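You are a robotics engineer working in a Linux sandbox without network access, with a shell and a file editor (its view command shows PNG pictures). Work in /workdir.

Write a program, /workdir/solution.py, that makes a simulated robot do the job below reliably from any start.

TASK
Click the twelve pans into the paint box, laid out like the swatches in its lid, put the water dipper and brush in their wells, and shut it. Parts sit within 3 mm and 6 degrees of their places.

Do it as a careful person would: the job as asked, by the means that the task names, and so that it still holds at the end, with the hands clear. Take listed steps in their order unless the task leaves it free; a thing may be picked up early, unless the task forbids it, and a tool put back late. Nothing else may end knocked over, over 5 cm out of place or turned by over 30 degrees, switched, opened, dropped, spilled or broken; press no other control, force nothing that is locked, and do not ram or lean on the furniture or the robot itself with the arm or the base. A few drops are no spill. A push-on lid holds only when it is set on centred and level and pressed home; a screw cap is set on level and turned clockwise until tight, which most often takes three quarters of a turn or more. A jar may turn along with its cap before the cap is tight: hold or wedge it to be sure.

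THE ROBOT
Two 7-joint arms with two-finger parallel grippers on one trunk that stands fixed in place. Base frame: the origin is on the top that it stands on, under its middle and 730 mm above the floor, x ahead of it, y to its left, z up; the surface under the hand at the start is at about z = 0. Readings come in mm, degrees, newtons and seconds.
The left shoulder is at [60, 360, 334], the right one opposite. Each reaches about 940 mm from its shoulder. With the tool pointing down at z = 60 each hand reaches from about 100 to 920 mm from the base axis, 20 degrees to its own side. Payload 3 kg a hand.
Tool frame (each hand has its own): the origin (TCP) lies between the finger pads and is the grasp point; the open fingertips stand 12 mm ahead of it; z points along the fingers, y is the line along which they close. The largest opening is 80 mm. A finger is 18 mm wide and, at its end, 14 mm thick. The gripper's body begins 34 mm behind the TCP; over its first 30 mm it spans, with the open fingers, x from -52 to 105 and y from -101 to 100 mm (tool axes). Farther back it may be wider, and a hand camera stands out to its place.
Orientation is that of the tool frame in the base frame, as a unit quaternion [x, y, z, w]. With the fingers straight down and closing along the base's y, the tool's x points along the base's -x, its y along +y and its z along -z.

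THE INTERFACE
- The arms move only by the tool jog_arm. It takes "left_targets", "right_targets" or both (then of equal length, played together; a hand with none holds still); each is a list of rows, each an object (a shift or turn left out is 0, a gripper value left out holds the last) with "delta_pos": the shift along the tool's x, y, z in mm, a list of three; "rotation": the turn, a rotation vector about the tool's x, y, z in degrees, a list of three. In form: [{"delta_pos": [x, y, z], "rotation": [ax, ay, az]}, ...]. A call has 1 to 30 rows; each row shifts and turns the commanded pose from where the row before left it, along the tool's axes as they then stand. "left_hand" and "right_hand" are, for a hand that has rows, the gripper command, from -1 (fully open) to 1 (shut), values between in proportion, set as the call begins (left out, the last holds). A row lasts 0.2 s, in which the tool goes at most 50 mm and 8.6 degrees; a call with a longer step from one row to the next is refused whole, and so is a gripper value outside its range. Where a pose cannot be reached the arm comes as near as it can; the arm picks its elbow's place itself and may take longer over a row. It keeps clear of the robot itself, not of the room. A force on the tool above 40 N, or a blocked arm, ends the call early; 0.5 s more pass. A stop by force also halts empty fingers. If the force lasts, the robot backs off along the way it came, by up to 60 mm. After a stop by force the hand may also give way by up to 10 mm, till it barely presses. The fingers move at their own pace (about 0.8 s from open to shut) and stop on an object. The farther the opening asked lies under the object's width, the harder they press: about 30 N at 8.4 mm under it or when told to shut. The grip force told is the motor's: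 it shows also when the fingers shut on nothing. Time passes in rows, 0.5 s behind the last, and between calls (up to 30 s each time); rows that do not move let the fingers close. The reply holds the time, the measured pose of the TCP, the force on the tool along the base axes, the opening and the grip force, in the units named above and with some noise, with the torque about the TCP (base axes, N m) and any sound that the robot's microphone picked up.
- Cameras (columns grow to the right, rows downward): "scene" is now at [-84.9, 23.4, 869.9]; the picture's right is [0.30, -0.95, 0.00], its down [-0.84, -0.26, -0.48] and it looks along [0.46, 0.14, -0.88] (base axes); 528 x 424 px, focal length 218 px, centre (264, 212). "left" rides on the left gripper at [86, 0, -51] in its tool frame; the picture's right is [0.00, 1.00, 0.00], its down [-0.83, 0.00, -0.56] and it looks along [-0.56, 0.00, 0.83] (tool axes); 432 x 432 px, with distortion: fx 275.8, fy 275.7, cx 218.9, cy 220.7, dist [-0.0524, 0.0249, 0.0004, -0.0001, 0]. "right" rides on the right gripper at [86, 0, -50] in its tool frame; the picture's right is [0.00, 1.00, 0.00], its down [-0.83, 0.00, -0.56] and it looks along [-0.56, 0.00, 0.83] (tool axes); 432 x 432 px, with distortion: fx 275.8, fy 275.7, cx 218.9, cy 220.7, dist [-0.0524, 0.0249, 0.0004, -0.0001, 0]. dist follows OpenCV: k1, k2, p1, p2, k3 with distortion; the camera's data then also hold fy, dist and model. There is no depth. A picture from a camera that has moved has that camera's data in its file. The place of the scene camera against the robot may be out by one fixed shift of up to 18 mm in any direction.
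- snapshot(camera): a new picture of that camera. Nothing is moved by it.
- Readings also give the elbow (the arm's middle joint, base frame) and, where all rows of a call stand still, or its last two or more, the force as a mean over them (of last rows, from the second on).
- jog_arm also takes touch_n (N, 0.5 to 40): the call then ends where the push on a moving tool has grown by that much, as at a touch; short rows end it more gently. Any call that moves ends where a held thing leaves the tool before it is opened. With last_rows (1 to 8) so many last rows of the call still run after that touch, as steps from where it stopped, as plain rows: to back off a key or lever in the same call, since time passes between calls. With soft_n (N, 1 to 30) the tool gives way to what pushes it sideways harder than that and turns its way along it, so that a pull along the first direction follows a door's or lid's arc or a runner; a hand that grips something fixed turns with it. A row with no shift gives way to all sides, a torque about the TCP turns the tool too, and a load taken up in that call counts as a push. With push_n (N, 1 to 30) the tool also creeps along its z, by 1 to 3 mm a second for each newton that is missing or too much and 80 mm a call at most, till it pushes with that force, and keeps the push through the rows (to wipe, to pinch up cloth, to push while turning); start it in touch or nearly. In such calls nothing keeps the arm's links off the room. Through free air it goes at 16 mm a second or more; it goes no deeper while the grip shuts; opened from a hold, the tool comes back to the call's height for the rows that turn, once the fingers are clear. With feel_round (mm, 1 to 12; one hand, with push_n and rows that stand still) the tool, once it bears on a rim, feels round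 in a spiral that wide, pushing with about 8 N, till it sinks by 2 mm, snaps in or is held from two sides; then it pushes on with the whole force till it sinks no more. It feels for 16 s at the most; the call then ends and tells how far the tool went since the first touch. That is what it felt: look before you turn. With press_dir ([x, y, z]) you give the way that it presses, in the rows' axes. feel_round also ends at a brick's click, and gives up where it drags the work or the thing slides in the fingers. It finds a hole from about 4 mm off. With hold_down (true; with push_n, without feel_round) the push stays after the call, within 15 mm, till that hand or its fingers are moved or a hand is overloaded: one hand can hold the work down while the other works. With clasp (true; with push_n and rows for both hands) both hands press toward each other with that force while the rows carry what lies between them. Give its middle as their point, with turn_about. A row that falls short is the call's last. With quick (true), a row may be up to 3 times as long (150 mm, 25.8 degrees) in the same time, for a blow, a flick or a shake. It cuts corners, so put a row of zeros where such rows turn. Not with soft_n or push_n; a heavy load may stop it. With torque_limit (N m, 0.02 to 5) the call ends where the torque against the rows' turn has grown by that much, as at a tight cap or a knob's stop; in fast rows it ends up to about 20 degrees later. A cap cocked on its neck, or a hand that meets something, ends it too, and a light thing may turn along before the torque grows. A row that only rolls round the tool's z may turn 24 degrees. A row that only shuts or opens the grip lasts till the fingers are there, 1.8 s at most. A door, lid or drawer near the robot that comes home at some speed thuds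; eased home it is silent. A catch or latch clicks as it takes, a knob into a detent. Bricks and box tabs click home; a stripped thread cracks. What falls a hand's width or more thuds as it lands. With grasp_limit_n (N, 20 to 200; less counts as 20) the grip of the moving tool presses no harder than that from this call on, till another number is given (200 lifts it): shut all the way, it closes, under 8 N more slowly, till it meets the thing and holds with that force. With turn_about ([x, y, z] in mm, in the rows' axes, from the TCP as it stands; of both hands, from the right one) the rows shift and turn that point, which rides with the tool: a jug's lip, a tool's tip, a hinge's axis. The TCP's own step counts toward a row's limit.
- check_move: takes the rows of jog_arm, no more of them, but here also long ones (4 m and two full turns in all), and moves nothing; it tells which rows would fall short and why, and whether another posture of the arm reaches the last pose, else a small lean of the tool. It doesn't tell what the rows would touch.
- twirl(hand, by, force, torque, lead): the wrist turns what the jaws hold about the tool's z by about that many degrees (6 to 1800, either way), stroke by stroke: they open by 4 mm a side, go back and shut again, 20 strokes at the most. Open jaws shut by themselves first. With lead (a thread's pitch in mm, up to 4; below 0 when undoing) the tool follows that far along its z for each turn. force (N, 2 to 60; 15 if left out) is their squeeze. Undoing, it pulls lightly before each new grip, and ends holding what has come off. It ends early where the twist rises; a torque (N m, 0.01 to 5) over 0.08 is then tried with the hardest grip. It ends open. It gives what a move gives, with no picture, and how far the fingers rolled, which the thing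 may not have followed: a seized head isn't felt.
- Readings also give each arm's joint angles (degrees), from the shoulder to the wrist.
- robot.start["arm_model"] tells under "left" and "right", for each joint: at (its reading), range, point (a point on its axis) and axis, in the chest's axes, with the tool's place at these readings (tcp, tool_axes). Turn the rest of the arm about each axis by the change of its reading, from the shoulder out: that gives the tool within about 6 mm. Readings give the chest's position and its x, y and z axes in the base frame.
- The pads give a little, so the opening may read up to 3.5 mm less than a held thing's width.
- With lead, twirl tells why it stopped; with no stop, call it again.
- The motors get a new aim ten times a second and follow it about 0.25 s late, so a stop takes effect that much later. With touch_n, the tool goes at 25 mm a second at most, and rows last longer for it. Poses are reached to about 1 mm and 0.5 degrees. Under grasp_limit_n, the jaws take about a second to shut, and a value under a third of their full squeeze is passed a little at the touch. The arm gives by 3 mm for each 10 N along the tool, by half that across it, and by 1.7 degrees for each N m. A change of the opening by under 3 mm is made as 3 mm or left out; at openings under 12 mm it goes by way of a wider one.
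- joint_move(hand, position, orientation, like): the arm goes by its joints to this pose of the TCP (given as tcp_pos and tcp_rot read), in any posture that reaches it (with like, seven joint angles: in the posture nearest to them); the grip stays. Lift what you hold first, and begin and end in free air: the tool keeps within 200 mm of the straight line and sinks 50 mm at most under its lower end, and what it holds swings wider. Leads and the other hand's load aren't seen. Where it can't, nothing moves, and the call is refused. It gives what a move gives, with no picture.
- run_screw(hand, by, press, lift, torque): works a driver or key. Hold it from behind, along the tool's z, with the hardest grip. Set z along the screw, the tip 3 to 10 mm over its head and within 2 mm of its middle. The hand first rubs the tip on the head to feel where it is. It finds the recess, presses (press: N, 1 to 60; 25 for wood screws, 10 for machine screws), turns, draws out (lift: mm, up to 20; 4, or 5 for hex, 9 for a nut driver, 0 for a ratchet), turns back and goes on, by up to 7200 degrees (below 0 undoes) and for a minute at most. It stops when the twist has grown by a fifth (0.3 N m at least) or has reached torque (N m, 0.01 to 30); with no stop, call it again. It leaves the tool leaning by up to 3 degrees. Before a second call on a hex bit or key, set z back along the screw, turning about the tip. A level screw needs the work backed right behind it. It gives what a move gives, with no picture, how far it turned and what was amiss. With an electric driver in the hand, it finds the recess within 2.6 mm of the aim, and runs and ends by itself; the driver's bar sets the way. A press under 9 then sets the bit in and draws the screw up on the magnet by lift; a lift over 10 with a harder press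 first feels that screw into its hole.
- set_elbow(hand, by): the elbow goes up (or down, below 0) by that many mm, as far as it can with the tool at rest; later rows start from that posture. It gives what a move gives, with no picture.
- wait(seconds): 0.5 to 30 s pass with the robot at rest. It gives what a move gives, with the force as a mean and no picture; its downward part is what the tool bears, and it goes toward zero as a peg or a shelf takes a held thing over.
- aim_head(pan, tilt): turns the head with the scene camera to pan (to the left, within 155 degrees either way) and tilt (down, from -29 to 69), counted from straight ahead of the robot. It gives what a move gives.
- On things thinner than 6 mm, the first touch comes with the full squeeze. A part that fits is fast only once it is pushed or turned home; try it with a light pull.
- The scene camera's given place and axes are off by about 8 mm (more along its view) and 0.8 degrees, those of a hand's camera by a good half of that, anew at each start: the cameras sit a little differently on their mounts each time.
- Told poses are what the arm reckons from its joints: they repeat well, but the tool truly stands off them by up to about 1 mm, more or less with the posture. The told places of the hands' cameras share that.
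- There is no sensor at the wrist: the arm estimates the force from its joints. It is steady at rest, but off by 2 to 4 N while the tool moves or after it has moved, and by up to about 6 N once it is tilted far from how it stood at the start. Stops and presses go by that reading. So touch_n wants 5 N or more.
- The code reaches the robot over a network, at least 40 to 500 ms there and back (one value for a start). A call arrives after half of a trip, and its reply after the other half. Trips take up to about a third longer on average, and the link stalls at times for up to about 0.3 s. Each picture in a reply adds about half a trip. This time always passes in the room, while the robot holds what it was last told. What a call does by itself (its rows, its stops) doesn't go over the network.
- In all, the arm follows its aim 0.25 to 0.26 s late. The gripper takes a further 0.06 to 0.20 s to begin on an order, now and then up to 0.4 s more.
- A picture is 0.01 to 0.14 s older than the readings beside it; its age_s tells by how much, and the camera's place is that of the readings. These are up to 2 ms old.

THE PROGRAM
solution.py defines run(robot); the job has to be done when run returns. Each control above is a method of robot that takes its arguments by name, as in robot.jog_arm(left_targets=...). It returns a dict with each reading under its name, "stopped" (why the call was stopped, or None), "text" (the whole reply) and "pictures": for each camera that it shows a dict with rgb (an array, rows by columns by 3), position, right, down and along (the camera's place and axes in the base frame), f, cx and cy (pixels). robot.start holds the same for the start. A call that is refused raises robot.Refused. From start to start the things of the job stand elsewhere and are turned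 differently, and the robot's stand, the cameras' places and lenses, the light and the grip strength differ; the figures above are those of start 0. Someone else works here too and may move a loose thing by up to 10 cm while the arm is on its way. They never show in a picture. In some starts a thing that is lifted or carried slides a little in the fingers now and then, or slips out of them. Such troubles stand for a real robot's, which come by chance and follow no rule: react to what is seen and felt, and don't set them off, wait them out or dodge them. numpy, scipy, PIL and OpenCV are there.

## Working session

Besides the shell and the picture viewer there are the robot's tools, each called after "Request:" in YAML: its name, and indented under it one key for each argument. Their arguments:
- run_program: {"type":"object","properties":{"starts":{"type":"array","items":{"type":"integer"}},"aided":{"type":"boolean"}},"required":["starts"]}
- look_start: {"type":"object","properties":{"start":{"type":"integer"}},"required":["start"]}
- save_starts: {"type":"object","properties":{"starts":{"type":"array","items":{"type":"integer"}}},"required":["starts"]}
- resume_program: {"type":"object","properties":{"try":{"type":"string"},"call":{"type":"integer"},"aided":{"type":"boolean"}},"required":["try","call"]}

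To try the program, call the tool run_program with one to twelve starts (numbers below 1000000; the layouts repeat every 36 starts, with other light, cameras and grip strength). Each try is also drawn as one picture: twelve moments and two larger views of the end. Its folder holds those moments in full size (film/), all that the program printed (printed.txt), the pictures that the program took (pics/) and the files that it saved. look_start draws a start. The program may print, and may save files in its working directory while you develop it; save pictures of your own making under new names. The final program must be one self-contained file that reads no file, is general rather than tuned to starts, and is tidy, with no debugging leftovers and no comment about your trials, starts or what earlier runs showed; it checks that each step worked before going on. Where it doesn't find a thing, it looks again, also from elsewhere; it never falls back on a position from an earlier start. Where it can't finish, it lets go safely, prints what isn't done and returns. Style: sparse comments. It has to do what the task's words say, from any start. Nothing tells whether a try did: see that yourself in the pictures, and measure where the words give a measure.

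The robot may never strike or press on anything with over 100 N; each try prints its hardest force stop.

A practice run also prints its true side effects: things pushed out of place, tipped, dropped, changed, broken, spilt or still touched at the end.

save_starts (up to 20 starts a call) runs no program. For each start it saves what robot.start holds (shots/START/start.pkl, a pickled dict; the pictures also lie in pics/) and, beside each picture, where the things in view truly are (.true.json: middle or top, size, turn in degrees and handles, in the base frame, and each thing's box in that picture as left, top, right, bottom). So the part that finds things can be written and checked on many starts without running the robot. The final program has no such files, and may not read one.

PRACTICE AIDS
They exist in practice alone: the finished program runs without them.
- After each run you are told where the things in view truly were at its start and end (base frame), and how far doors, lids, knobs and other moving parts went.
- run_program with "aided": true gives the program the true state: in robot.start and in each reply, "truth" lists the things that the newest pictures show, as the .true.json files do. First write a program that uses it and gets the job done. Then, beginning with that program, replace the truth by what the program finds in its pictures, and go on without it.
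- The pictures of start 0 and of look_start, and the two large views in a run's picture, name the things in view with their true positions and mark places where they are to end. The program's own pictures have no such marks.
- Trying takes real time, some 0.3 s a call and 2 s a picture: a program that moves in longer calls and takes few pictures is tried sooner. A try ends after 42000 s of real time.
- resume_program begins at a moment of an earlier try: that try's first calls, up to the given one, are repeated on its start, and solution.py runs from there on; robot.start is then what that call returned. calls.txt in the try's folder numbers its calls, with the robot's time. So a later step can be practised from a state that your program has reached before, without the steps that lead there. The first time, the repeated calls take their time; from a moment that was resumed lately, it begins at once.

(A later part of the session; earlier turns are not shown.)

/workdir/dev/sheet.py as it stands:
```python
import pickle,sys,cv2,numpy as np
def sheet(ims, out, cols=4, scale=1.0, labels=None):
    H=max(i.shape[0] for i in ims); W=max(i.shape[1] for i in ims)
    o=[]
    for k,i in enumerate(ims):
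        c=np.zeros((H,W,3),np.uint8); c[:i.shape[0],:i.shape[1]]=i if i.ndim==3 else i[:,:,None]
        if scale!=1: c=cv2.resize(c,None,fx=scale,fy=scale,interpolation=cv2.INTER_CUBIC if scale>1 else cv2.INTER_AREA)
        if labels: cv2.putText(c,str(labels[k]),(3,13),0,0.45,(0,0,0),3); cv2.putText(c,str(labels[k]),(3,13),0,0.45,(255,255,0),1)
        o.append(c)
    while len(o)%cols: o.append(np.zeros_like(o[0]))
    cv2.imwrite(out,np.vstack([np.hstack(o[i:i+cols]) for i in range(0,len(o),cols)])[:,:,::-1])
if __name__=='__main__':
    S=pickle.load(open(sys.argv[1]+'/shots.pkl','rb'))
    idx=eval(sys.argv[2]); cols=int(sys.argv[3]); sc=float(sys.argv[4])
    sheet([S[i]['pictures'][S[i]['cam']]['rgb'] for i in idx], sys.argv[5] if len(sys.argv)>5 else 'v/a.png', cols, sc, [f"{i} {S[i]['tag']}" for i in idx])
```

Request:
run_program:
  starts: [132,133]

```text
start 132: the program ran to its end; ended at 1763 s after 1172 calls; force stops 0; side effects: none; picture: runs/029_start132/film.png
truly, at the start (base frame, mm): paint box middle [552.0, 226.0, 14.0], turned 178.0 degrees; water dipper middle [224.0, 75.0, 17.0], turned -9.0 degrees; watercolor brush middle [807.0, 22.0, 14.0], turned 41.0 degrees; yellow paint pan middle [411.0, 229.0, 13.0], turned -4.0 degrees; orange paint pan middle [164.0, 180.0, 13.0], turned 130.0 degrees; red paint pan middle [319.0, 312.0, 7.0], turned 64.0 degrees; purple paint pan middle [282.0, 130.0, 15.0], turned -123.0 degrees; teal paint pan middle [225.0, 203.0, 15.0], turned -155.0 degrees; green paint pan middle [659.0, 386.0, 7.0], turned -95.0 degrees; beige paint pan middle [828.0, 283.0, 7.0], turned 79.0 degrees; brown paint pan middle [601.0, 345.0, 7.0], turned -69.0 degrees; black paint pan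 middle [390.0, 128.0, 15.0], turned 173.0 degrees; paint box leaflet middle [640.0, -247.0, 133.0], turned -179.0 degrees; paint box lid middle [547.0, 92.0, 48.0], turned to 150.0 degrees (shut 0.0, open 150.0)
truly, at the end (base frame, mm): paint box middle [557.0, 226.0, 14.0], turned 178.0 degrees; water dipper middle [483.0, 207.0, 25.0], turned -117.0 degrees; watercolor brush middle [559.0, 275.0, 21.0], turned 178.0 degrees; yellow paint pan middle [633.0, 179.0, 24.0], turned -2.0 degrees; orange paint pan middle [609.0, 180.0, 24.0], turned 178.0 degrees; red paint pan middle [586.0, 181.0, 24.0], turned -2.0 degrees; pink paint pan middle [541.0, 233.0, 22.0], turned -2.0 degrees; purple paint pan middle [539.0, 182.0, 24.0], turned 178.0 degrees; blue paint pan middle [516.0, 183.0, 24.0], turned 178.0 degrees; teal paint pan middle [635.0, 229.0, 23.0], turned 178.0 degrees; green paint pan middle [611.0, 230.0, 23.0], turned -2.0 degrees; beige paint pan middle [588.0, 230.0, 22.0], turned -2.0 degrees; brown paint pan middle [565.0, 231.0, 22.0], turned -2.0 degrees; gray paint pan middle [563.0, 182.0, 24.0], turned -2.0 degrees; black paint pan middle [518.0, 233.0, 22.0], turned 178.0 degrees; paint box lid middle [551.0, 91.0, 48.0], turned to 150.0 degrees (shut 0.0, open 150.0)
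truly, parts that move: paint box lid turns from 0 (shut) to 150 (open) degrees: 150 at the start, 150 to 150 on the way, 150 at the end
Trying again: the pan does not lie as it did.
Not done: 1 pan not in place, lid not shut.
cpu 504 s, wall 1853 s, 1173 calls, 214 pictures

start 133: the program ran to its end; ended at 907 s after 680 calls; force stops 0; side effects: none; picture: runs/029_start133/film.png
truly, at the start (base frame, mm): paint box middle [550.0, 100.0, 15.0], turned -180.0 degrees; water dipper middle [300.0, -16.0, 17.0], turned -177.0 degrees; watercolor brush middle [855.0, -25.0, 14.0], turned 170.0 degrees; yellow paint pan middle [413.0, 156.0, 15.0], turned -27.0 degrees; orange paint pan middle [199.0, 95.0, 15.0], turned 32.0 degrees; red paint pan middle [298.0, 148.0, 15.0], turned 69.0 degrees; pink paint pan middle [748.0, 325.0, 7.0], turned 62.0 degrees; purple paint pan middle [306.0, 62.0, 15.0], turned -22.0 degrees; blue paint pan middle [710.0, 78.0, 15.0], turned -160.0 degrees; teal paint pan middle [287.0, 231.0, 7.0], turned -140.0 degrees; green paint pan middle [525.0, 226.0, 7.0], turned 46.0 degrees; beige paint pan middle [812.0, 77.0, 15.0], turned -16.0 degrees; brown paint pan middle [592.0, 283.0, 7.0], turned -89.0 degrees; gray paint pan middle [909.0, 110.0, 15.0], turned -69.0 degrees; black paint pan middle [401.0, 93.0, 15.0], turned 13.0 degrees; paint box lid middle [550.0, -35.0, 46.0], turned to 150.0 degrees (shut 0.0, open 150.0)
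truly, at the end (base frame, mm): paint box middle [551.0, 99.0, 15.0], turned 180.0 degrees; water dipper middle [479.0, 78.0, 26.0], turned 95.0 degrees; watercolor brush middle [552.0, 148.0, 23.0], turned 180.0 degrees; yellow paint pan middle [629.0, 55.0, 24.0], turned 0.0 degrees; orange paint pan middle [606.0, 55.0, 24.0], turned 180.0 degrees; red paint pan middle [582.0, 55.0, 24.0], turned -180.0 degrees; pink paint pan middle [559.0, 55.0, 24.0], turned 0.0 degrees; purple paint pan middle [535.0, 55.0, 24.0], turned 0.0 degrees; blue paint pan middle [512.0, 55.0, 24.0], turned 180.0 degrees; teal paint pan middle [629.0, 105.0, 24.0], turned 180.0 degrees; green paint pan middle [606.0, 105.0, 24.0], turned 0.0 degrees; beige paint pan middle [582.0, 105.0, 24.0], turned 0.0 degrees; brown paint pan middle [559.0, 105.0, 24.0], turned 0.0 degrees; gray paint pan middle [535.0, 105.0, 24.0], turned 0.0 degrees; black paint pan middle [512.0, 105.0, 24.0], turned 0.0 degrees; paint box lid middle [551.0, 100.0, 35.0], turned to -0.0 degrees (shut 0.0, open 150.0)
truly, parts that move: paint box lid turns from 0 (shut) to 150 (open) degrees: 150 at the start, -0 to 150 on the way, -0 at the end
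The paint box is filled and shut.
cpu 51 s, wall 823 s, 681 calls, 82 pictures
```

```bash
cd /workdir && cat dev/nt.sh; ls runs/029_start132; grep -n "STOW\|seated\|swatch\|Trouble\|strike" runs/029_start132/notes.txt | cut -c1-190 | head -90
```

```text
#!/bin/bash
# nt.sh RUN from to
awk -v a=$2 -v b=$3 '{i=substr($1,2,length($1)-2)+0; if(i>=a&&i<=b) print}' /workdir/runs/$1/notes.txt | grep -v " press " | cut -c1-${4:-180}
calls.txt
film
film.png
log.pkl
notes.txt
pics
printed.txt
solution.py
37:[84] STOW pan 4 0.00 [281.93 130.09  14.57] 6 t 130.50
52:[118]   seated 4 [-0.04  0.11 -0.7  -0.31  1.6   0.05] [59.98  0.42]
55:[121] STOW pan 0 0.00 [410.74 229.19  12.1 ] 7 t 179.20
63:[141] STOW pan 0 0.00 [310.26 104.71  14.52] 8 t 205.10
78:[174]   seated 0 [-0.21  0.07 -0.17  0.01  0.41 -0.01] [63.1   0.41]
82:[178] STOW pan 5 0.00 [773.54 186.63  14.66] 6 t 251.00
97:[211]   seated 5 [-0.08  0.07 -0.61 -0.24 -1.46 -0.09] [68.44  0.35]
99:[214] STOW pan 11 0.00 [389.9  128.54  14.69] 9 t 296.00
113:[251]   seated 11 [-0.34  0.06 -0.32  0.18 -0.74  0.13] [41.61  0.42]
117:[255] STOW pan 9 0.00 [601.57 345.15   6.52] 7 t 343.50
132:[290]   seated 9 [-0.21  0.09 -0.49  0.09 -0.97  0.01] [40.85  0.43]
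134:[293] STOW pan 7 0.00 [659.52 385.96   6.54] 6 t 389.70
148:[324]   seated 7 [-0.17  0.08 -0.34 -0.07 -0.2  -0.06] [41.22  0.43]
151:[328] STOW pan 10 0.00 [793.61 115.7   14.56] 8 t 433.30
190:[393]   seated 10 [ 0.43 -0.2  -0.48  0.11  1.05  0.13] [55.9   0.39]
192:[397] STOW pan 2 0.00 [318.91 311.81   6.41] 6 t 518.80
198:[416] STOW pan 2 0.00 [340.49 134.85  14.53] 7 t 544.20
213:[449]   seated 2 [-0.14  0.11 -0.55 -0.01 -1.11 -0.01] [41.2   0.43]
216:[452] STOW pan 8 0.00 [828.42 282.57   6.45] 4 t 588.80
231:[487]   seated 8 [-0.21  0.13 -0.43 -0.54 -0.93 -0.02] [59.1   0.41]
233:[491] STOW pan 3 0.00 [893.15 137.08  14.64] 1 t 637.70
239:[513] STOW pan 3 0.00 [340.27 135.83  14.64] 1 t 670.00
245:[535] STOW pan 3 0.00 [340.23 141.97  14.59] 2 t 698.70
281:[597]   seated 3 [-0.27 -0.14 -0.45 -0.2  -0.84  0.19] [48.33  0.25]
313:[750] STOW pan 1 0.04 [163.94 180.19  12.1 ] 15 t 1105.40
320:[771] STOW pan 1 0.03 [310.   106.24  14.53] 16 t 1131.70
334:[803]   seated 1 [-0.17  0.09 -0.58 -0.31 -0.41  0.14] [68.5   0.44]
336:[807] STOW pan 6 0.00 [225.9  202.85  14.37] 19 t 1176.40
348:[835] STOW pan 6 0.00 [270.12 120.87  14.93] 6 t 1215.90
371:[882]   seated 6 [-0.27  0.03 -0.4  -0.02  0.45  0.45] [61.11  0.44]
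380:[958] STOW pan 3 0.00 [562.89 181.88  24.22] 6 t 1412.50
384:[973]   seated 3 [-0.29 -0.19 -0.38 -0.14 -0.83  0.11] [43.4   0.21]
386:[978] STOW dipper 12 0.00 [224.53  74.95  16.  ] 0 t 1437.90
395:[1002]   seated 12 [-0.5   0.35  0.09 -0.43 -1.86 -0.05] [70.96  0.6 ]
397:[1006] STOW brush 13 0.00 [807.16  21.65  13.15] 0 t 1474.80
403:[1027] STOW brush 13 0.00 [279.41 -15.37  13.45] 0 t 1503.80
412:[1052]   seated 13 [-0.48 -0.01  0.9   0.28 -1.43 -0.09] [96.45  0.38]
414:[1055]   seated 0 [ 0.24 -0.04 -0.49 -0.42 -0.74 -0.13] [41.7   0.42]
415:[1055]   seated 1 [-0.01 -0.02 -0.32 -0.55 -0.34 -0.48] [67.34  0.59]
416:[1055]   seated 2 [-0.08  0.02 -0.31 -0.49 -0.32 -0.27] [62.02  0.66]
417:[1055]   seated 3 [-0.38  0.    0.2   0.   -0.17  0.05] [-12.06   0.03]
418:[1055]   seated 4 [ 0.43  0.   -0.2  -0.38  0.37  0.03] [29.4   0.26]
419:[1055]   seated 5 [-0.13  0.   -0.38 -0.38  0.67  0.03] [18.38  0.29]
420:[1055]   seated 6 [ 0.22 -0.04 -0.39  0.29 -0.8  -0.03] [12.74  0.16]
421:[1055]   seated 7 [-0.18 -0.03 -0.19  0.35 -0.35  0.24] [7.51 0.18]
422:[1055]   seated 8 [-0.17 -0.05 -0.16  0.21 -0.22  0.02] [-10.32   0.09]
423:[1055]   seated 9 [ 0.2  -0.02 -0.18  0.3   0.08  0.06] [30.44  0.21]
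424:[1055]   seated 10 [ 0.76  0.04  0.1  -0.04  0.27  0.02] [-15.6    0.06]
425:[1055]   seated 11 [-0.16 -0.01 -0.38  0.28  0.65 -0.01] [17.88  0.26]
426:[1055]   seated 12 [-0.11 -0.02 -0.02  0.55 -0.04 -0.03] [42.83  0.38]
427:[1055]   seated 13 [-0.43 -0.   -0.38 -0.05 -0.6   0.24] [39.52  0.5 ]
429:[1058]   seated 3 [-0.47 -0.09 -0.36 -0.9  -0.14 -0.05] [82.54  0.67]
430:[1058]   seated 5 [-0.08  0.07 -0.13 -1.15  0.3  -0.22] [63.04  0.67]
431:[1058]   seated 6 [ 0.18  0.05 -0.42 -0.87 -0.77  0.3 ] [47.36  0.45]
432:[1058]   seated 7 [ 0.09  0.12 -0.29 -0.97 -0.5   0.01] [74.91  0.7 ]
433:[1058]   seated 8 [-0.06  0.08 -0.25 -0.93 -0.36 -0.34] [67.06  0.6 ]
434:[1058]   seated 9 [-0.12  0.13 -0.02 -0.98 -0.03  0.22] [61.56  0.53]
435:[1058]   seated 10 [ 0.66  0.01 -0.18 -0.66  0.52  0.09] [23.31  0.17]
436:[1058]   seated 11 [-0.22  0.14 -0.31 -0.98  0.87  0.03] [35.35  0.43]
438:[1061]   seated 10 [ 0.27 -0.1   0.09  0.82  0.15  0.08] [22.44  0.12]
440:[1064]   seated 10 [ 0.43 -0.43 -0.24  0.59  0.16 -0.09] [58.49  0.18]
451:[1170]   seated 0 [ 0.09 -0.07 -0.37 -0.33 -0.33 -0.07] [70.27  0.77]
452:[1170]   seated 1 [ 0.11 -0.05 -0.36 -0.28 -0.27  0.03] [79.52  0.79]
453:[1170]   seated 2 [ 0.04 -0.02 -0.36 -0.35 -0.2  -0.19] [78.35  0.78]
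454:[1170]   seated 3 [-0.35 -0.12 -0.15 -0.11 -0.18 -0.06] [45.25  0.34]
455:[1170]   seated 4 [ 0.41 -0.01 -0.21 -0.36  0.34 -0.05] [46.07  0.43]
456:[1170]   seated 5 [-0.06  0.   -0.38 -0.36  0.78  0.  ] [31.23  0.41]
457:[1170]   seated 6 [ 0.2   0.02 -0.44  0.31 -0.76 -0.03] [29.01  0.36]
458:[1170]   seated 7 [ 0.08  0.02 -0.38  0.21 -0.51  0.05] [45.06  0.34]
459:[1170]   seated 8 [-0.11  0.02 -0.25  0.2  -0.18  0.34] [25.48  0.27]
460:[1170]   seated 9 [ 0.08  0.01 -0.18  0.32  0.03 -0.05] [57.62  0.33]
461:[1170]   seated 11 [-0.11 -0.01 -0.4   0.3   0.76 -0.04] [28.05  0.36]
462:[1170]   seated 12 [-0.17 -0.02 -0.06  0.52 -0.03 -0.08] [59.71  0.52]
463:[1170]   seated 13 [-0.41 -0.18 -0.2  -0.02 -0.63  0.28] [32.79  0.45]
```

```bash
cd /workdir && cat src/e_scene.py
```

```text
# The scene

Seat = collections.namedtuple('Seat', 'shape pose')
SEATS = [Seat(shape, pose(p=(*xy, shape.half[2] - WELL_DEPTH)))
         for shape, xy in [(PAN, well) for well in WELLS] + [(DIPPER, DIPPER_WELL), (BRUSH, GROOVE)]]
SURVEYS = (((200, 230), (400, 270), (600, 270), (800, 250), (800, 10), (600, 10), (400, 10), (190, 20)),
           ((130, 110), (250, 340), (500, 340), (730, 330), (880, 160), (700, 110), (720, -70), (490, -50),
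            (320, 140), (260, -70)))
MATCH = 0.36


def contents(box, filled):
    return [SEATS[k].shape.block(box @ SEATS[k].pose) for k in filled]


class Part:
    def __init__(self, shape, T=None, colours=()):
        self.shape, self.pose, self.colours = shape, T, list(colours)
        self.views, self.evidence, self.failures, self.freed = [], np.inf, 0, False


class Scene:
    """What is known of the box and the loose parts, and the looking that keeps it true."""

    def __init__(self, robot):
        self.arm = Arm(robot, 'left', self.obstacles)
        self.camera = Camera(robot, self.arm)
        self.board = self.box = self.swatches = None
        self.parts, self.vanished, self.leads, self.filled = [], [], [], set()
        self.surveys, self.headings = itertools.cycle(SURVEYS), itertools.count(0, 40)

    def props(self):
        """The room kept clear for the leaflet and the rags beside the board."""
        leaflet = self.board @ pose(turn(EX, -60), (0, -BOARD_HALF[1] - 10, -BOARD_HEIGHT))
        return [block((-270, -305, -20), (310, 0, 0), leaflet), block((410, -90, 0), (600, 110, 55), self.board)]

    def furniture(self):
        table = block((-300, -600, -50), (1300, 700, 0))
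        if self.board is None:
            return [table, block((0, -150, 0), (1000, 450, 100)), block((150, -500, 0), (900, -200, 280))]
        return [table, block((*-BOARD_HALF, -BOARD_HEIGHT), (*BOARD_HALF, 0), self.board)] + self.props()

    def box_blocks(self):
        if self.box is None:
            return []
        return [base_block(self.box)] + lid_blocks(self.box) + contents(self.box, self.filled)

    def loose_blocks(self, but=None, grow=0.0):
        return [part.shape.block(part.pose, grow) for part in self.parts if part is not but]

    def obstacles(self, but=None):
        return np.array(self.furniture() + self.box_blocks() + self.loose_blocks(but, 1.0))

    def occluders(self, but=None):
        return np.array(list(ROBOT_FEET) + self.box_blocks() + self.loose_blocks(but))

    def out_of_the_way(self, points):
        """How far points lie outside the ring in which the left hand works with ease."""
        return np.maximum(np.abs(norm((points - self.arm.model.shoulder) * LEVEL) - 520) - 170, 0)

    def trays(self):
        """The frames of the deck and of the open lid's inside."""
        return self.box, lid_frame(self.box, LID_OPEN) @ pose(p=(0, LID_LENGTH / 2, LID_WALL - LID_DEPTH))

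    def on_box(self, point):
        return any(beyond(tray, BOX_HALF, point) < 0 and apply(inv(tray), point)[2] > -3 for tray in self.trays())

    def lies_in(self, part, k):
        off = inv(self.box @ SEATS[k].pose) @ part.pose
        axis = 0 if part.shape is BRUSH else 2
        return norm(off[:3, 3]) < 1.5 and angle_between(off[:3, axis], np.eye(3)[axis]) < 6

    def supports(self, point):
        """Frames on the surfaces that a part near this point may rest on."""
        deck, lid = self.trays()
        off_board, off_deck = beyond(self.board, BOARD_HALF, point), beyond(deck, BOX_HALF, point)
        if off_deck > 8 and self.on_box(point):
            levels = [(lid, 0), (lid, 3)]
        else:
            ground = [(self.board, -BOARD_HEIGHT)] * int(off_board > -12) + [(self.board, 0)] * int(off_board < 8)
            levels = ground * int(off_deck > -10) + [(deck, z) for z in (-4.5, -2, 0, 8)] * int(off_deck <= 8)
        return [frame @ pose(p=(*apply(inv(frame), point)[:2], z)) for frame, z in levels]

    def missing(self):
        """The shapes that have a free seat for which no likely part is known."""
        served = {k for part, (k, doubt) in self.seats_for_parts().items()
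                  if (doubt < 3 or not part.colours) and part.failures < 4}
        return [shape for shape in (PAN, DIPPER, BRUSH) if set(self.free_seats(shape)) - served]

    def free_seats(self, shape):
        return [k for k, seat in enumerate(SEATS) if seat.shape is shape and k not in self.filled]

    def look(self, target, distance, toward=EZ, roll=None):
        """A list of one picture of the target, taken from about that way; empty if out of reach."""
        leans = [(0, 0)] + list(itertools.product((15, 30, 45), range(0, 360, 45)))
        framings = ((1.0, 0), (1.35, 0), (1.0, 20))
        lean, heading, spin, farther, aside = np.array(
            [(*a, r, *b) for a, r, b in itertools.product(leans, range(0, 360, 30), framings)], float).T
        R = swing(EZ, toward) @ turn(EZ, heading) @ turn(EY, lean) @ turn(EZ, spin - heading)
        eyes = target + R[:, :, 2] * distance * farther[:, None]
        goals = pose(R @ DOWN @ turn(EX, -aside), eyes) @ inv(self.camera.mount)
        costs = lean / 3 + (farther - 1) * 20 + aside / 8
        if roll is not None:
            costs += np.abs((spin - roll + 180) % 360 - 180) / 5
        if self.arm.begin_any(goals[:, None], costs, self.arm.body(), self.obstacles(), 16.0) is None:
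            note('no look', target)  #D
            return []
        return [self.camera.shoot()]

    def look_round(self, target, distance, heading=0):
        ways = turn(EZ, heading + np.arange(0, 360, 120)) @ turn(EY, 30) @ EZ
        return [view for way in ways for view in self.look(target, distance, way)]

    def survey(self):
        return [view for xy in next(self.surveys) for view in self.look(np.r_[xy, 0.0], 290)]

    def explore(self):
        views = []
        for _ in range(4):
            views += self.survey()
            box, match = find_box(views)
            note('box', box is not None and untwist(box), match)  #D
            if match < 0.5:
                continue
            self.box, self.board = box, find_board(views)
            close = self.measure_box()
            if np.median([fit_box([view], self.box, ())[1] for view in close]) > 0.6 and self.read_lid():
                for view in views:
                    view.place(self.camera)
                self.board = find_board(views)
                note('box', untwist(self.box), 'corr', untwist(self.camera.correction), np.array([fit_box([v], self.box, ())[1] for v in close]), 'board', untwist(self.board))  #D
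                return self.review(views + close)
            views, self.board, self.camera.correction = [], None, np.eye(4)
        raise Trouble('the open paint box with its swatches was not found')

    def measure_box(self):
        """Take pictures from all round the box, and fit its pose and the camera's seat to them."""
        centre, views = self.box[:3, 3], []
        for roll in (0, 120, 240):
            views += self.look(centre, 190, EZ, roll)
        for heading in (0, 120, 240):
            views += self.look(centre, 180, turn(EZ, heading) @ turn(EY, 35) @ EZ, heading - 90)
        self.box = calibrate(self.camera, views, self.box)
        return views

    def read_lid(self):
        lid = lid_frame(self.box, LID_OPEN)
        for distance, lean in ((230, 0.5), (280, 0.0), (200, 1.0), (320, 0.5)):
            for view in self.look(apply(lid, SWATCHES.mean(0)), distance, swing(EZ, lid[:3, 2], lean) @ EZ):
                self.swatches = read_swatches(view, self.box)
                if self.swatches is not None:
                    return True
        return False

    def track_box(self, view):
        """Follow a small shift of the box; False if it was gone and had to be looked for."""
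        for spans in ((4, 2.5, 2), (30, 16, 8, 4, 2.5, 2)):
            box, match = fit_box([view], self.box, spans, self.filled, 3.0)
            note('  track box', untwist(inv(self.box) @ box), match)  #D
            if match > (0.3 if norm(untwist(inv(self.box) @ box)) < 1.5 else 0.62):
                self.box = box
                return True
        self.arm.move(self.arm.lifted(self.arm.command, 130))
        if self.regain_box() or any(self.regain_box(self.survey()) for _ in SURVEYS):
            return False
        raise Trouble('the paint box was not found again')

    def regain_box(self, views=None):
        box, match = find_box(views or self.look(self.box[:3, 3], 330), self.filled)
        note('regain box', match, box is not None and untwist(inv(self.box) @ box))  #D
        if match > 0.55:
            self.box = box
        return match > 0.55

    def box_shifts(self, lengths):
        """The shifts by which the box can be slid without meeting a thing or tipping off the board."""
        shifts = np.concatenate([length * RING[::2] for length in lengths])
        moved = placed(self.box_blocks(), pose(p=shifts + 5 * EZ))
        free = clearance(moved, np.array(self.furniture() + self.loose_blocks() + list(ROBOT_FEET))) > 2
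        now, *then = (beyond(self.board, BOARD_HALF, self.box[:3, 3] + shift) for shift in (0, *shifts))
        return shifts[free & ((now > 0) | (np.array(then) < max(now, -60) + 2))]

    def check_box(self):
        for view in self.look(self.box[:3, 3], 210):
            self.track_box(view)

    def showing(self, views, point, part=None):
        """The nearest views in which a place or part is plain to see; on the box one is too few."""
        around = point + 9 * RING[::9] if part is None else apply(part.pose, part.shape.half * RING[::9])
        occluders = self.occluders(part)
        seen = [view for view in views if view.shows(view.project(around), 8).all()
                and angle_between(view.eye - point, EZ) < 62
                and not hidden(view.eye, point + 6 * EZ, occluders, 1.0)]
        if len(seen) == 1 and self.on_box(point):
            return []
        return sorted(seen, key=lambda view: norm(view.eye - point))[:3]

    def search(self, views, part, point):
        """The best resting pose for a part near a point."""
        shape, occluders, supports = part.shape, self.occluders(part), self.supports(point)
        R, span, axes = shape.attitudes, np.arange(-7.5, 8, 1.5), supports[0][:3, :3]
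        poses = np.concatenate([support @ pose(R, shape.depth(R)[:, None] * EZ) for support in supports])
        sigmas = (9, 9, 1.0, 3, 3, 20) if shape is BRUSH else (9, 9, 1.0, 12, 12, 20)
        fit = search_part(views, shape, poses, grid(span, span, [0]) @ axes.T, sigmas, occluders, axes)
        R, centre = fit.pose[:3, :3], fit.pose[:3, 3]
        if shape is BRUSH:
            side = unit(np.cross(EZ, R[:, 0]))
            R = np.c_[R[:, 0], side, np.cross(R[:, 0], side)]
            blue = sample(blueness(views[0]), views[0].project(apply(pose(R, centre), HANDLE))).mean()
            fit = Fit(pose(R, centre), fit.evidence, fit.match * (blue > 0.5))
        upward = max(np.r_[R.T, -R.T], key=lambda axis: dot(axis, axes[:, 2]))
        if fit.match < 0.1 or angle_between(upward, axes[:, 2]) > 10:
            return fit
        R, sight = swing(upward, axes[:, 2]) @ R, centre - views[0].eye
        rise = min((dot(support[:3, 3] - centre, axes[:, 2]) + shape.depth(axes.T @ R) for support in supports),
                   key=abs)
        flat = fit_part(views, shape, pose(R, centre + sight * rise / dot(sight, axes[:, 2])),
                        (3, 3, 0.4, 0.1, 0.1, 5), occluders, axes)
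        return fit if shape is BRUSH and fit.evidence > 1.25 * flat.evidence + 10 else flat

    def borne_out(self, part, T, views):
        fit = fit_part(views, part.shape, T, (0.3, 0.3, 0.3, 1, 1, 1), self.occluders(part), reaches=(1.5, 1, 1))
        return fit.match > MATCH - 0.06

    def place(self, part, views, point, least=25):
        """Fit a part to new views, and to its earlier ones if it has lain still; False if it is not there."""
        fit = self.search(views + part.views, part, point)
        moved = part.views and not all(self.borne_out(part, fit.pose, some) for some in (views, part.views))
        if moved:
            fit = self.search(views, part, point)
        if fit.match > 0.28 or part.pose is not None: note('  place', part.shape.name, fit.pose[:3, 3], 'tilt %.0f ev %.0f m %.2f' % (angle_between(fit.pose[:3, 2], EZ), *fit[1:]), len(views), len(part.views))  #D
        if fit.match < MATCH or fit.evidence < least * len(views):
            return False
        if moved:
            part.views, part.colours = [], []
        part.pose, part.evidence, part.views = fit.pose, fit.evidence, (views + part.views)[:3]
        if part.shape is PAN:
            part.colours += [colour_costs(view, part.pose, self.swatches) for view in views
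                             if angle_between(view.eye - part.pose[:3, 3], part.pose[:3, 2]) < 68]
        return True

    def discover(self, views, point, shapes, wary=True):
        """List a new part near a point; wells and swatches look much like pans, so they ask for more."""
        seen = self.showing(views, point)
        if not seen or any(distance_to(point, b[None]) < 5 for b in self.loose_blocks()):
            return
        least = 45 if wary and self.on_box(point) else 25
        for part in map(Part, shapes):
            if self.free_seats(part.shape) and self.place(part, seen, point, least):
                others = np.array(self.loose_blocks() + contents(self.box, self.filled) + list(ROBOT_FEET))
                if clearance(part.shape.block(part.pose)[None, None], others)[0] > -3.5:
                    return self.enlist(part)

    def enlist(self, part):
        """A part that turns up where one was missed will be looked at from another side."""
        for old in self.vanished:
            if old.shape is part.shape and norm(old.pose[:3, 3] - part.pose[:3, 3]) < 8:
                part.failures = old.failures + 1
        self.parts.append(part)

    def review(self, views, sought=None):
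        """Bring the list of loose parts up to date; one view tells only of the sought part that it is gone."""
        if not views:
            return
        for part in list(self.parts):
            seen = self.showing(views, part.pose[:3, 3], part)
            if seen and not self.place(part, seen, part.pose[:3, 3]) and (part is sought or len(seen) > 1):
                self.parts.remove(part)
                self.vanished.append(part)
                self.leads.append(part.pose[:3, 3])
        fixed = list(ROBOT_FEET) + self.props() + self.box_blocks()
        if BRUSH in self.missing():
            for point in find_handle(views, 13.0, fixed):
                self.discover(views, point, [BRUSH])
        for _, xy in find_spots(views, fixed):
            self.discover(views, np.r_[xy, 13.0], [PAN, DIPPER])

    def search_tray(self, tray, wary=True):
        """Look for a part that has come to lie on the deck or in the lid."""
        views = self.look_round(tray[:3, 3], 190, next(self.headings))
        if BRUSH in self.missing():
            for point in find_handle(views, tray[2, 3] + 9, ()):
                self.discover(views, point, [BRUSH])
        finds = []
        for shape in set(self.missing()) - {BRUSH}:
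            for point in apply(tray, grid(np.linspace(-98, 98, 14), np.linspace(-68, 68, 10), [9])):
                seen = self.showing(views, point)
                if seen:
                    finds.append((self.search(seen, Part(shape), point), shape))
        note('tray', *['%s %.0f %.2f;' % (f.pose[:3, 3].round(), f.evidence, f.match) for f, _ in sorted(finds, key=lambda find: -find[0].evidence)[:5]])  #D
        for fit, shape in sorted(finds, key=lambda find: -find[0].evidence):
            if shape in self.missing() and fit.match > MATCH and fit.evidence > 50:
                self.discover(views, fit.pose[:3, 3], [shape], wary)

    def strike_off(self, k):
        self.filled.remove(k)
        self.leads.append((self.box @ SEATS[k].pose)[:3, 3])

    def follow_leads(self):
        """Look for missing parts round the places where they were last."""
        leads, self.leads = self.leads, []
        for near in reversed(leads):
            if self.missing():
                self.review(self.look(near, 240))
            if self.missing():
                self.review(self.look_round(near, 240))
            for tray in sorted(self.trays(), key=lambda tray: beyond(tray, BOX_HALF, near)):
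                if self.missing() and beyond(tray, BOX_HALF, near) < 60:
                    self.search_tray(tray)

    def search_everywhere(self, wary):
        self.check_box()
        for _ in SURVEYS:
            if self.missing():
                self.review(self.survey())
        for tray in self.trays():
            if self.missing():
                self.search_tray(tray, wary)

    def seats_for_parts(self):
        """Match the loose parts to the free seats, the pans by colour: {part: (seat, doubt)}."""
        matches = {part: (self.free_seats(part.shape)[0], 0.0) for part in self.parts
                   if part.shape is not PAN and self.free_seats(part.shape)}
        pans, seats = [part for part in self.parts if part.shape is PAN], self.free_seats(PAN)
        if pans and seats:
            costs = np.array([np.mean(pan.colours or [np.full(len(WELLS), 3.0)], axis=0) for pan in pans])
            for i, j in zip(*linear_sum_assignment(costs[:, seats])):
                matches[pans[i]] = seats[j], costs[i, seats[j]] - costs[i].min() if pans[i].colours else np.inf
        return matches
```

```bash
cd /workdir && cat dev/lg.py; cat dev/gain_eval.py; cat dev/hook.py; dev/nt.sh 029_start132 0 90 150 | head -50; dev/nt.sh 029_start132 324 397 150
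```

```text
import pickle,sys,numpy as np
sys.path.insert(0,'/workdir/dev')
from sheet import sheet
def load(run): return pickle.load(open(f'/workdir/runs/{run}/log.pkl','rb'))
if __name__=='__main__':
    L=load(sys.argv[1]); snaps=[i for i,l in enumerate(L) if l[0]=='snapshot']
    idx=eval(sys.argv[2]); cols=int(sys.argv[3]); sc=float(sys.argv[4])
    sheet([list(L[i][2]['pictures'].values())[0]['rgb'] for i in idx], sys.argv[5] if len(sys.argv)>5 else 'v/a.png', cols, sc, idx)
"""replay the vision of logged runs with the pictures rescaled to a given mean brightness"""
import sys,os; sys.path.insert(0,'/workdir/dev')
import off
from plan_all import *
off.note=lambda *a:None
NAMES='yellow orange red pink purple blue teal green beige brown gray black'.split()
def replay(run,mean):
    g=open_run(run); s=int(run.split('start')[1]); tr=truth_scene(s%36); C=g.cam.correction.copy()
    P=[g.L[i][2]['pictures']['left'] for i in g.snaps]; k=mean/np.mean([p['rgb'].mean() for p in P[:8]]) if mean else 1
    for p in P: p['rgb']=np.clip(p['rgb']*k,0,255).astype(np.uint8)
    hi=int(re.match(r'\[(\d+)\]',[l for l in g.notes if 'corr' in l][0])[1]); g.cam.correction=np.eye(4)
    V=[g.view(i) for i in g.snaps if i<=hi]; box,m=find_box(V[:8]); out=f'{s} find {m:.2f}'
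    if norm(untwist(inv(box)@g.box))>35: return out+' WRONG BOX'
    box=calibrate(g.cam,V[8:14],box); out+=' cal %.2f %s'%(np.median([fit_box([v],box,())[1] for v in V[8:14]]),untwist(inv(g.box)@box)[:3].round(1))
    for v in V: v.place(g.cam)
    sc=Scene(g.robot); sc.box=box; sc.board=find_board(V[:8]); sc.swatches=read_swatches(V[-1],box)
    if norm(untwist(inv(sc.board)@g.board))>4: out+=' BOARD'
    if sc.swatches is None: return out+' NO SWATCHES'
    sc.review(V[:14]); seats=sc.seats_for_parts(); used=set()
    for t in tr.parts:
        near=[p for p in sc.parts if p.shape is t.shape and norm((p.pose-t.pose)[:2,3])<8]; used|=set(near)
        if not near: out+=' -'+t.name[:5]
        elif t.shape is PAN and near[0].colours and seats.get(near[0],(None,))[0]!=NAMES.index(t.name.split()[0]): out+=' ?'+t.name[:5]
    out+=' extra %d |'%len(set(sc.parts)-used); filled=set(); T=[]; Z=[]; margins=[]
    for l in g.notes:
        m=re.match(r'\[(\d+)\]\s+(STOW pan (\d+) 0\S+ \[(.*?)\]|seated (\d+)|track box)',l)
        if not m: continue
        v=g.view(max(j for j in g.snaps if j<=int(m[1])))
        if m[3]:
            p=Part(PAN); sc.parts=[]; at=np.array(m[4].split(),float)
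            if sc.on_box(at): continue
            if not sc.place(p,[v],at): out+=' -'+NAMES[int(m[3])]
            elif p.colours:
                c=p.colours[0]; o=np.delete(c,int(m[3])); margins.append((round(float(o.min()-c[int(m[3])]),1),NAMES[int(m[3])]))
        elif m[5]:
            sc.filled.add(int(m[5])); j=Job.__new__(Job); j.scene=sc; Z.append((int(m[5]),j.is_seated(int(m[5]),v)))
        elif v.opening>70:
            b,mm=fit_box([v],sc.box,(4,2.5,2),sc.filled,3.0); sc.box=b; T.append(mm)
    return out+' colour %s track %.2f unseated %s'%(sorted(margins)[:2],min(T),[k for k,ok in Z if not ok])
if __name__=='__main__':
    for s in sys.argv[2:]: print(replay(s,float(sys.argv[1])),flush=True)


import pickle as _pk, time as _tm, traceback as _tb
np.set_printoptions(suppress=True,precision=2,linewidth=250)
_NOTES=open('notes.txt','w')
def note(*a):
    _NOTES.write('[%d] '%(len(REC.log)-1)+' '.join('%.2f'%x if isinstance(x,(float,np.floating)) else str(x) for x in a)+'\n'); _NOTES.flush()
CAP=1500
_print=print
def print(*a):
    note('PRINT',*a); _print(*a)
class _Rec:
    def __init__(s, r):
        s._r=r; s.start=r.start; s.Refused=r.Refused; s.log=[('start',{},r.start)]
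    def __getattr__(s, name):
        f=getattr(s._r,name)
        def call(**kw):
            if len(s.log)>CAP: raise KeyError('dev cap')
            try: out=f(**kw)
            except s.Refused as e:
                s.log.append((name,kw,str(e))); note('   REFUSED',name,str(e)[:200]); raise
            s.log.append((name,kw,out))
            ex=[x[:200] for x in out['text'].split('\n') if not x.startswith(('left_','right_','t:','chest','head','taken','left joints','right joints','every row','stops so far')) and 'changed by as much' not in x]
            if ex: note('   call',name,ex)
            return out
        return call
_run=run
def run(robot):
    r=_Rec(robot); t=_tm.process_time(); w=_tm.time(); globals()['REC']=r
    try: _run(r)
    except Exception:
        print(_tb.format_exc()[-900:])
    finally:
        _pk.dump(r.log,open('log.pkl','wb'))
        print('cpu %.0f s, wall %.0f s, %d calls, %d pictures'%(_tm.process_time()-t,_tm.time()-w,len(r.log),sum(l[0]=='snapshot' for l in r.log)))
[26] box [544.65 229.98  33.08  -0.44   1.62 177.84] 0.84
[48] box [551.84 226.63  21.87   0.22   1.91 177.69] corr [ 2.89  5.43  8.96 -0.1   0.28  0.08] [0.79 0.54 0.85 0.83 0.74 0.64] board [550.  60.   8. 
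[48]   place brush [806.4   21.83  13.95] tilt 0 ev 197 m 0.57 2 0
[48]   place pan [281.72 129.88  14.55] tilt 0 ev 154 m 0.58 3 0
[48]   place pan [659.4  386.     6.54] tilt 0 ev 99 m 0.55 2 0
[48]   place pan [774.26 186.72  14.64] tilt 0 ev 106 m 0.50 2 0
[48]   place pan [601.91 344.6    6.48] tilt 0 ev 281 m 0.83 3 0
[48]   place pan [793.54 115.48  14.71] tilt 0 ev 133 m 0.51 3 0
[48]   place pan [225.48  75.46  14.5 ] tilt 180 ev 17 m 0.29 2 0
[48]   place dipper [223.96  75.45  16.5 ] tilt 0 ev 88 m 0.32 2 0
[48]   place pan [224.94 203.46  14.46] tilt 0 ev 178 m 0.47 3 0
[48]   place pan [828.1  283.5    6.54] tilt 180 ev 38 m 0.32 1 0
[48]   place pan [892.59 137.32  14.54] tilt 180 ev 59 m 0.48 2 0
[48]   place pan [319.25 312.45   9.31] tilt 15 ev 82 m 0.47 2 0
[48]   place pan [411.38 230.21  12.92] tilt 31 ev 288 m 0.85 3 0
[48]   place pan [164.23 180.47  11.06] tilt 23 ev 116 m 0.53 2 0
[48]   place pan [389.19 128.76  14.62] tilt 0 ev 170 m 0.64 3 0
[51]   track box [-0.27  0.1   0.53 -0.01 -0.14  0.04] 0.71
[81]   place brush [806.44  22.07  13.79] tilt 0 ev 390 m 0.60 2 2
[81]   place pan [281.85 130.    14.53] tilt 0 ev 285 m 0.62 2 3
[81]   place pan [659.28 386.25   6.57] tilt 0 ev 183 m 0.51 2 2
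[81]   place pan [773.49 186.79  14.76] tilt 0 ev 261 m 0.51 3 2
[81]   place pan [601.88 344.65   6.57] tilt 0 ev 385 m 0.66 3 3
[81]   place pan [793.61 115.57  14.78] tilt 0 ev 248 m 0.49 3 3
[81]   place pan [224.72 203.26  14.38] tilt 0 ev 348 m 0.56 3 3
[81]   place pan [892.62 137.12  14.63] tilt 180 ev 131 m 0.52 2 2
[81]   place pan [318.68 311.63   6.42] tilt 0 ev 153 m 0.42 3 2
[81]   place pan [410.7  230.14  12.01] tilt 29 ev 375 m 0.63 3 3
[81]   place pan [164.06 180.57  11.69] tilt 27 ev 243 m 0.47 3 2
[81]   place pan [389.82 128.53  14.72] tilt 0 ev 281 m 0.60 3 3
[81]   place pan [828.11 283.1    6.69] tilt 0 ev 101 m 0.57 2 0
[81]   place pan [222.42  75.39  14.49] tilt 180 ev 12 m 0.35 3 0
[81]   place dipper [223.5   74.94  15.93] tilt 0 ev 147 m 0.40 3 0
[84]   place pan [281.93 130.09  14.57] tilt 0 ev 269 m 0.65 1 3
[84]   place pan [225.01 203.4   14.17] tilt 0 ev 226 m 0.61 1 3
[84]   place dipper [223.64  75.18  15.9 ] tilt 0 ev 233 m 0.45 1 3
[84] STOW pan 4 0.00 [281.93 130.09  14.57] 6 t 130.50
[86] grasp left direct [  0.   0.  12. 180.  -0.   0.] cost 0.00 lean 0.00 [ 37.2   3.7   7.5 169.2  -5.3   7.1 -73. ]
[89]   hover [ 0.15  0.14 -0.17 -0.01 -0.09 -0.19] 0.79 [281.89 130.3   14.41]
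[324]   track box [-0.35 -0.19  0.09  0.03  0.09 -0.08] 0.93
[324]   seated 7 [-0.17  0.08 -0.34 -0.07 -0.2  -0.06] [41.22  0.43]
[328]   place pan [793.61 115.7   14.56] tilt 0 ev 238 m 0.58 1 3
[328]   place pan [892.92 136.9   14.77] tilt 180 ev 138 m 0.39 1 3
[328] STOW pan 10 0.00 [793.61 115.7   14.56] 8 t 433.30
[330] grasp left direct [  0.   0.  12. 180.  -0.   0.] cost 0.00 lean 0.01 [  13.6   62.1    8.1   60.6   -8.6   57.9 -146.2]
[333]   hover [ 0.01 -0.38 -0.07  0.05 -0.02 -0.14] 0.70 [793.7  115.34  14.49]
[336]   gripped 29.10 30.00 [ 1.05 -0.27 -0.23]
[343]   track box [ 0.97 -0.05  0.44  0.25 -0.29  0.06] 0.79
[343]   held [  0.86   0.   -11.91  -0.    -0.26 179.83] slide [ 0.01 -0.03  0.3 ] [-0.03  0.58  0.2 ] [46.99 46.96 45.81]
[345]   above [ 0.08  0.09 -0.08] [ 0.3   0.31 -0.1 ]
[346]   touch [ 0.38 -0.26 -0.87] [-0.2  1.9  1.8]
[352]   top -0.07 
[366]   top 0.04 
[380]   top -0.09 
[393]   track box [-1.47  0.43 -0.17  0.03  0.08 -0.17] 0.93
[393]   seated 10 [ 0.43 -0.2  -0.48  0.11  1.05  0.13] [55.9   0.39]
[397]   place pan [318.91 311.81   6.41] tilt 0 ev 190 m 0.55 1 3
[397] STOW pan 2 0.00 [318.91 311.81   6.41] 6 t 518.80
```

```bash
cd /workdir && python3 dev/lg.py 029_start132 '[48,328,535,1170]' 2 1.3 v/a.png; dev/nt.sh 029_start132 344 394 200 ; grep -n "^\[3[5-9][0-9]\]" runs/029_start132/notes.txt | cut -c1-160 | head -50
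```

```text
[345]   above [ 0.08  0.09 -0.08] [ 0.3   0.31 -0.1 ]
[346]   touch [ 0.38 -0.26 -0.87] [-0.2  1.9  1.8]
[352]   top -0.07 
[366]   top 0.04 
[380]   top -0.09 
[393]   track box [-1.47  0.43 -0.17  0.03  0.08 -0.17] 0.93
[393]   seated 10 [ 0.43 -0.2  -0.48  0.11  1.05  0.13] [55.9   0.39]
159:[352]   top -0.07 
160:[352]   press [0. 0. 0.] [-0.7  0.2  1.9] [537.  234.   41.5] 
161:[353]   press [-2.7  0.7  7.3] [-3.4  0.9  9.2] [537.1 234.   41.5] 
162:[354]   press [-3.4  1.5 14. ] [-4.1  1.7 15.9] [537.1 234.   41.4] 
163:[355]   press [-6.3  2.2 21.5] [-7.   2.4 23.4] [537.2 234.   41.4] 
164:[356]   press [-5.3  0.3 25.3] [-6.   0.5 27.2] [537.4 234.2  41.3] 
165:[357]   press [-3.7  2.7 27.4] [-4.4  2.9 29.3] [537.4 234.1  41.3] 
166:[358]   press [-1.5  0.6 28.6] [-2.2  0.8 30.5] [537.5 234.2  41.3] 
167:[359]   press [-2.6  0.5 31.4] [-3.3  0.7 33.3] [537.5 234.3  41.2] 
168:[360]   press [-0.6  0.8 32.8] [-1.3  1.  34.7] [537.5 234.3  41.2] 
169:[366]   top 0.04 
170:[366]   press [0. 0. 0.] [0.  1.  1.1] [537.1 234.2  41.6] 
171:[367]   press [-2.7  0.7  7.5] [-2.7  1.7  8.6] [537.1 234.2  41.5] 
172:[368]   press [-2.6  1.4 14. ] [-2.6  2.4 15.1] [537.2 234.2  41.5] 
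173:[369]   press [-5.6  2.1 21.7] [-5.6  3.1 22.8] [537.3 234.2  41.4] 
174:[370]   press [-4.7  2.7 25.8] [-4.7  3.7 26.9] [537.4 234.2  41.4] 
175:[371]   press [-2.7  2.9 27.5] [-2.7  3.9 28.6] [537.5 234.2  41.4] 
176:[372]   press [-3.8  3.2 30.1] [-3.8  4.2 31.2] [537.5 234.2  41.4] 
177:[373]   press [-1.4  1.7 31.2] [-1.4  2.7 32.3] [537.6 234.3  41.3] 
178:[374]   press [-2.3  1.9 33.9] [-2.3  2.9 35. ] [537.6 234.3  41.3] 
179:[380]   top -0.09 
180:[380]   press [0. 0. 0.] [1.1 0.  2.8] [536.5 233.   41.5] 
181:[381]   press [-3.2  0.9  7.4] [-2.1  0.9 10.2] [536.6 233.2  41.4] 
182:[382]   press [-3.7  1.8 13.9] [-2.6  1.8 16.7] [536.6 233.1  41.3] 
183:[383]   press [-6.5  2.4 21.4] [-5.4  2.4 24.2] [536.7 233.1  41.3] 
184:[384]   press [-2.6  0.1 24.4] [-1.5  0.1 27.2] [536.8 233.3  41.2] 
185:[385]   press [-3.7  0.3 27.1] [-2.6  0.3 29.9] [536.9 233.3  41.2] 
186:[386]   press [-2.9  0.7 31.3] [-1.8  0.7 34.1] [537.  233.4  41.1] 
187:[387]   press [-2.8  0.7 31.1] [-1.7  0.7 33.9] [537.  233.4  41.1] 
188:[388]   press [-1.1  0.7 32.8] [ 0.   0.7 35.6] [537.  233.4  41.1] 
189:[393]   track box [-1.47  0.43 -0.17  0.03  0.08 -0.17] 0.93
190:[393]   seated 10 [ 0.43 -0.2  -0.48  0.11  1.05  0.13] [55.9   0.39]
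191:[397]   place pan [318.91 311.81   6.41] tilt 0 ev 190 m 0.55 1 3
192:[397] STOW pan 2 0.00 [318.91 311.81   6.41] 6 t 518.80
193:[399] grasp left FETCH [   1.81    0.      9.26   -0.   -165.     -0.  ] cost 13.80 lean 15.00 [ 24.2   2.8 -12.6 170.   55.4  18.6  21.6]
```

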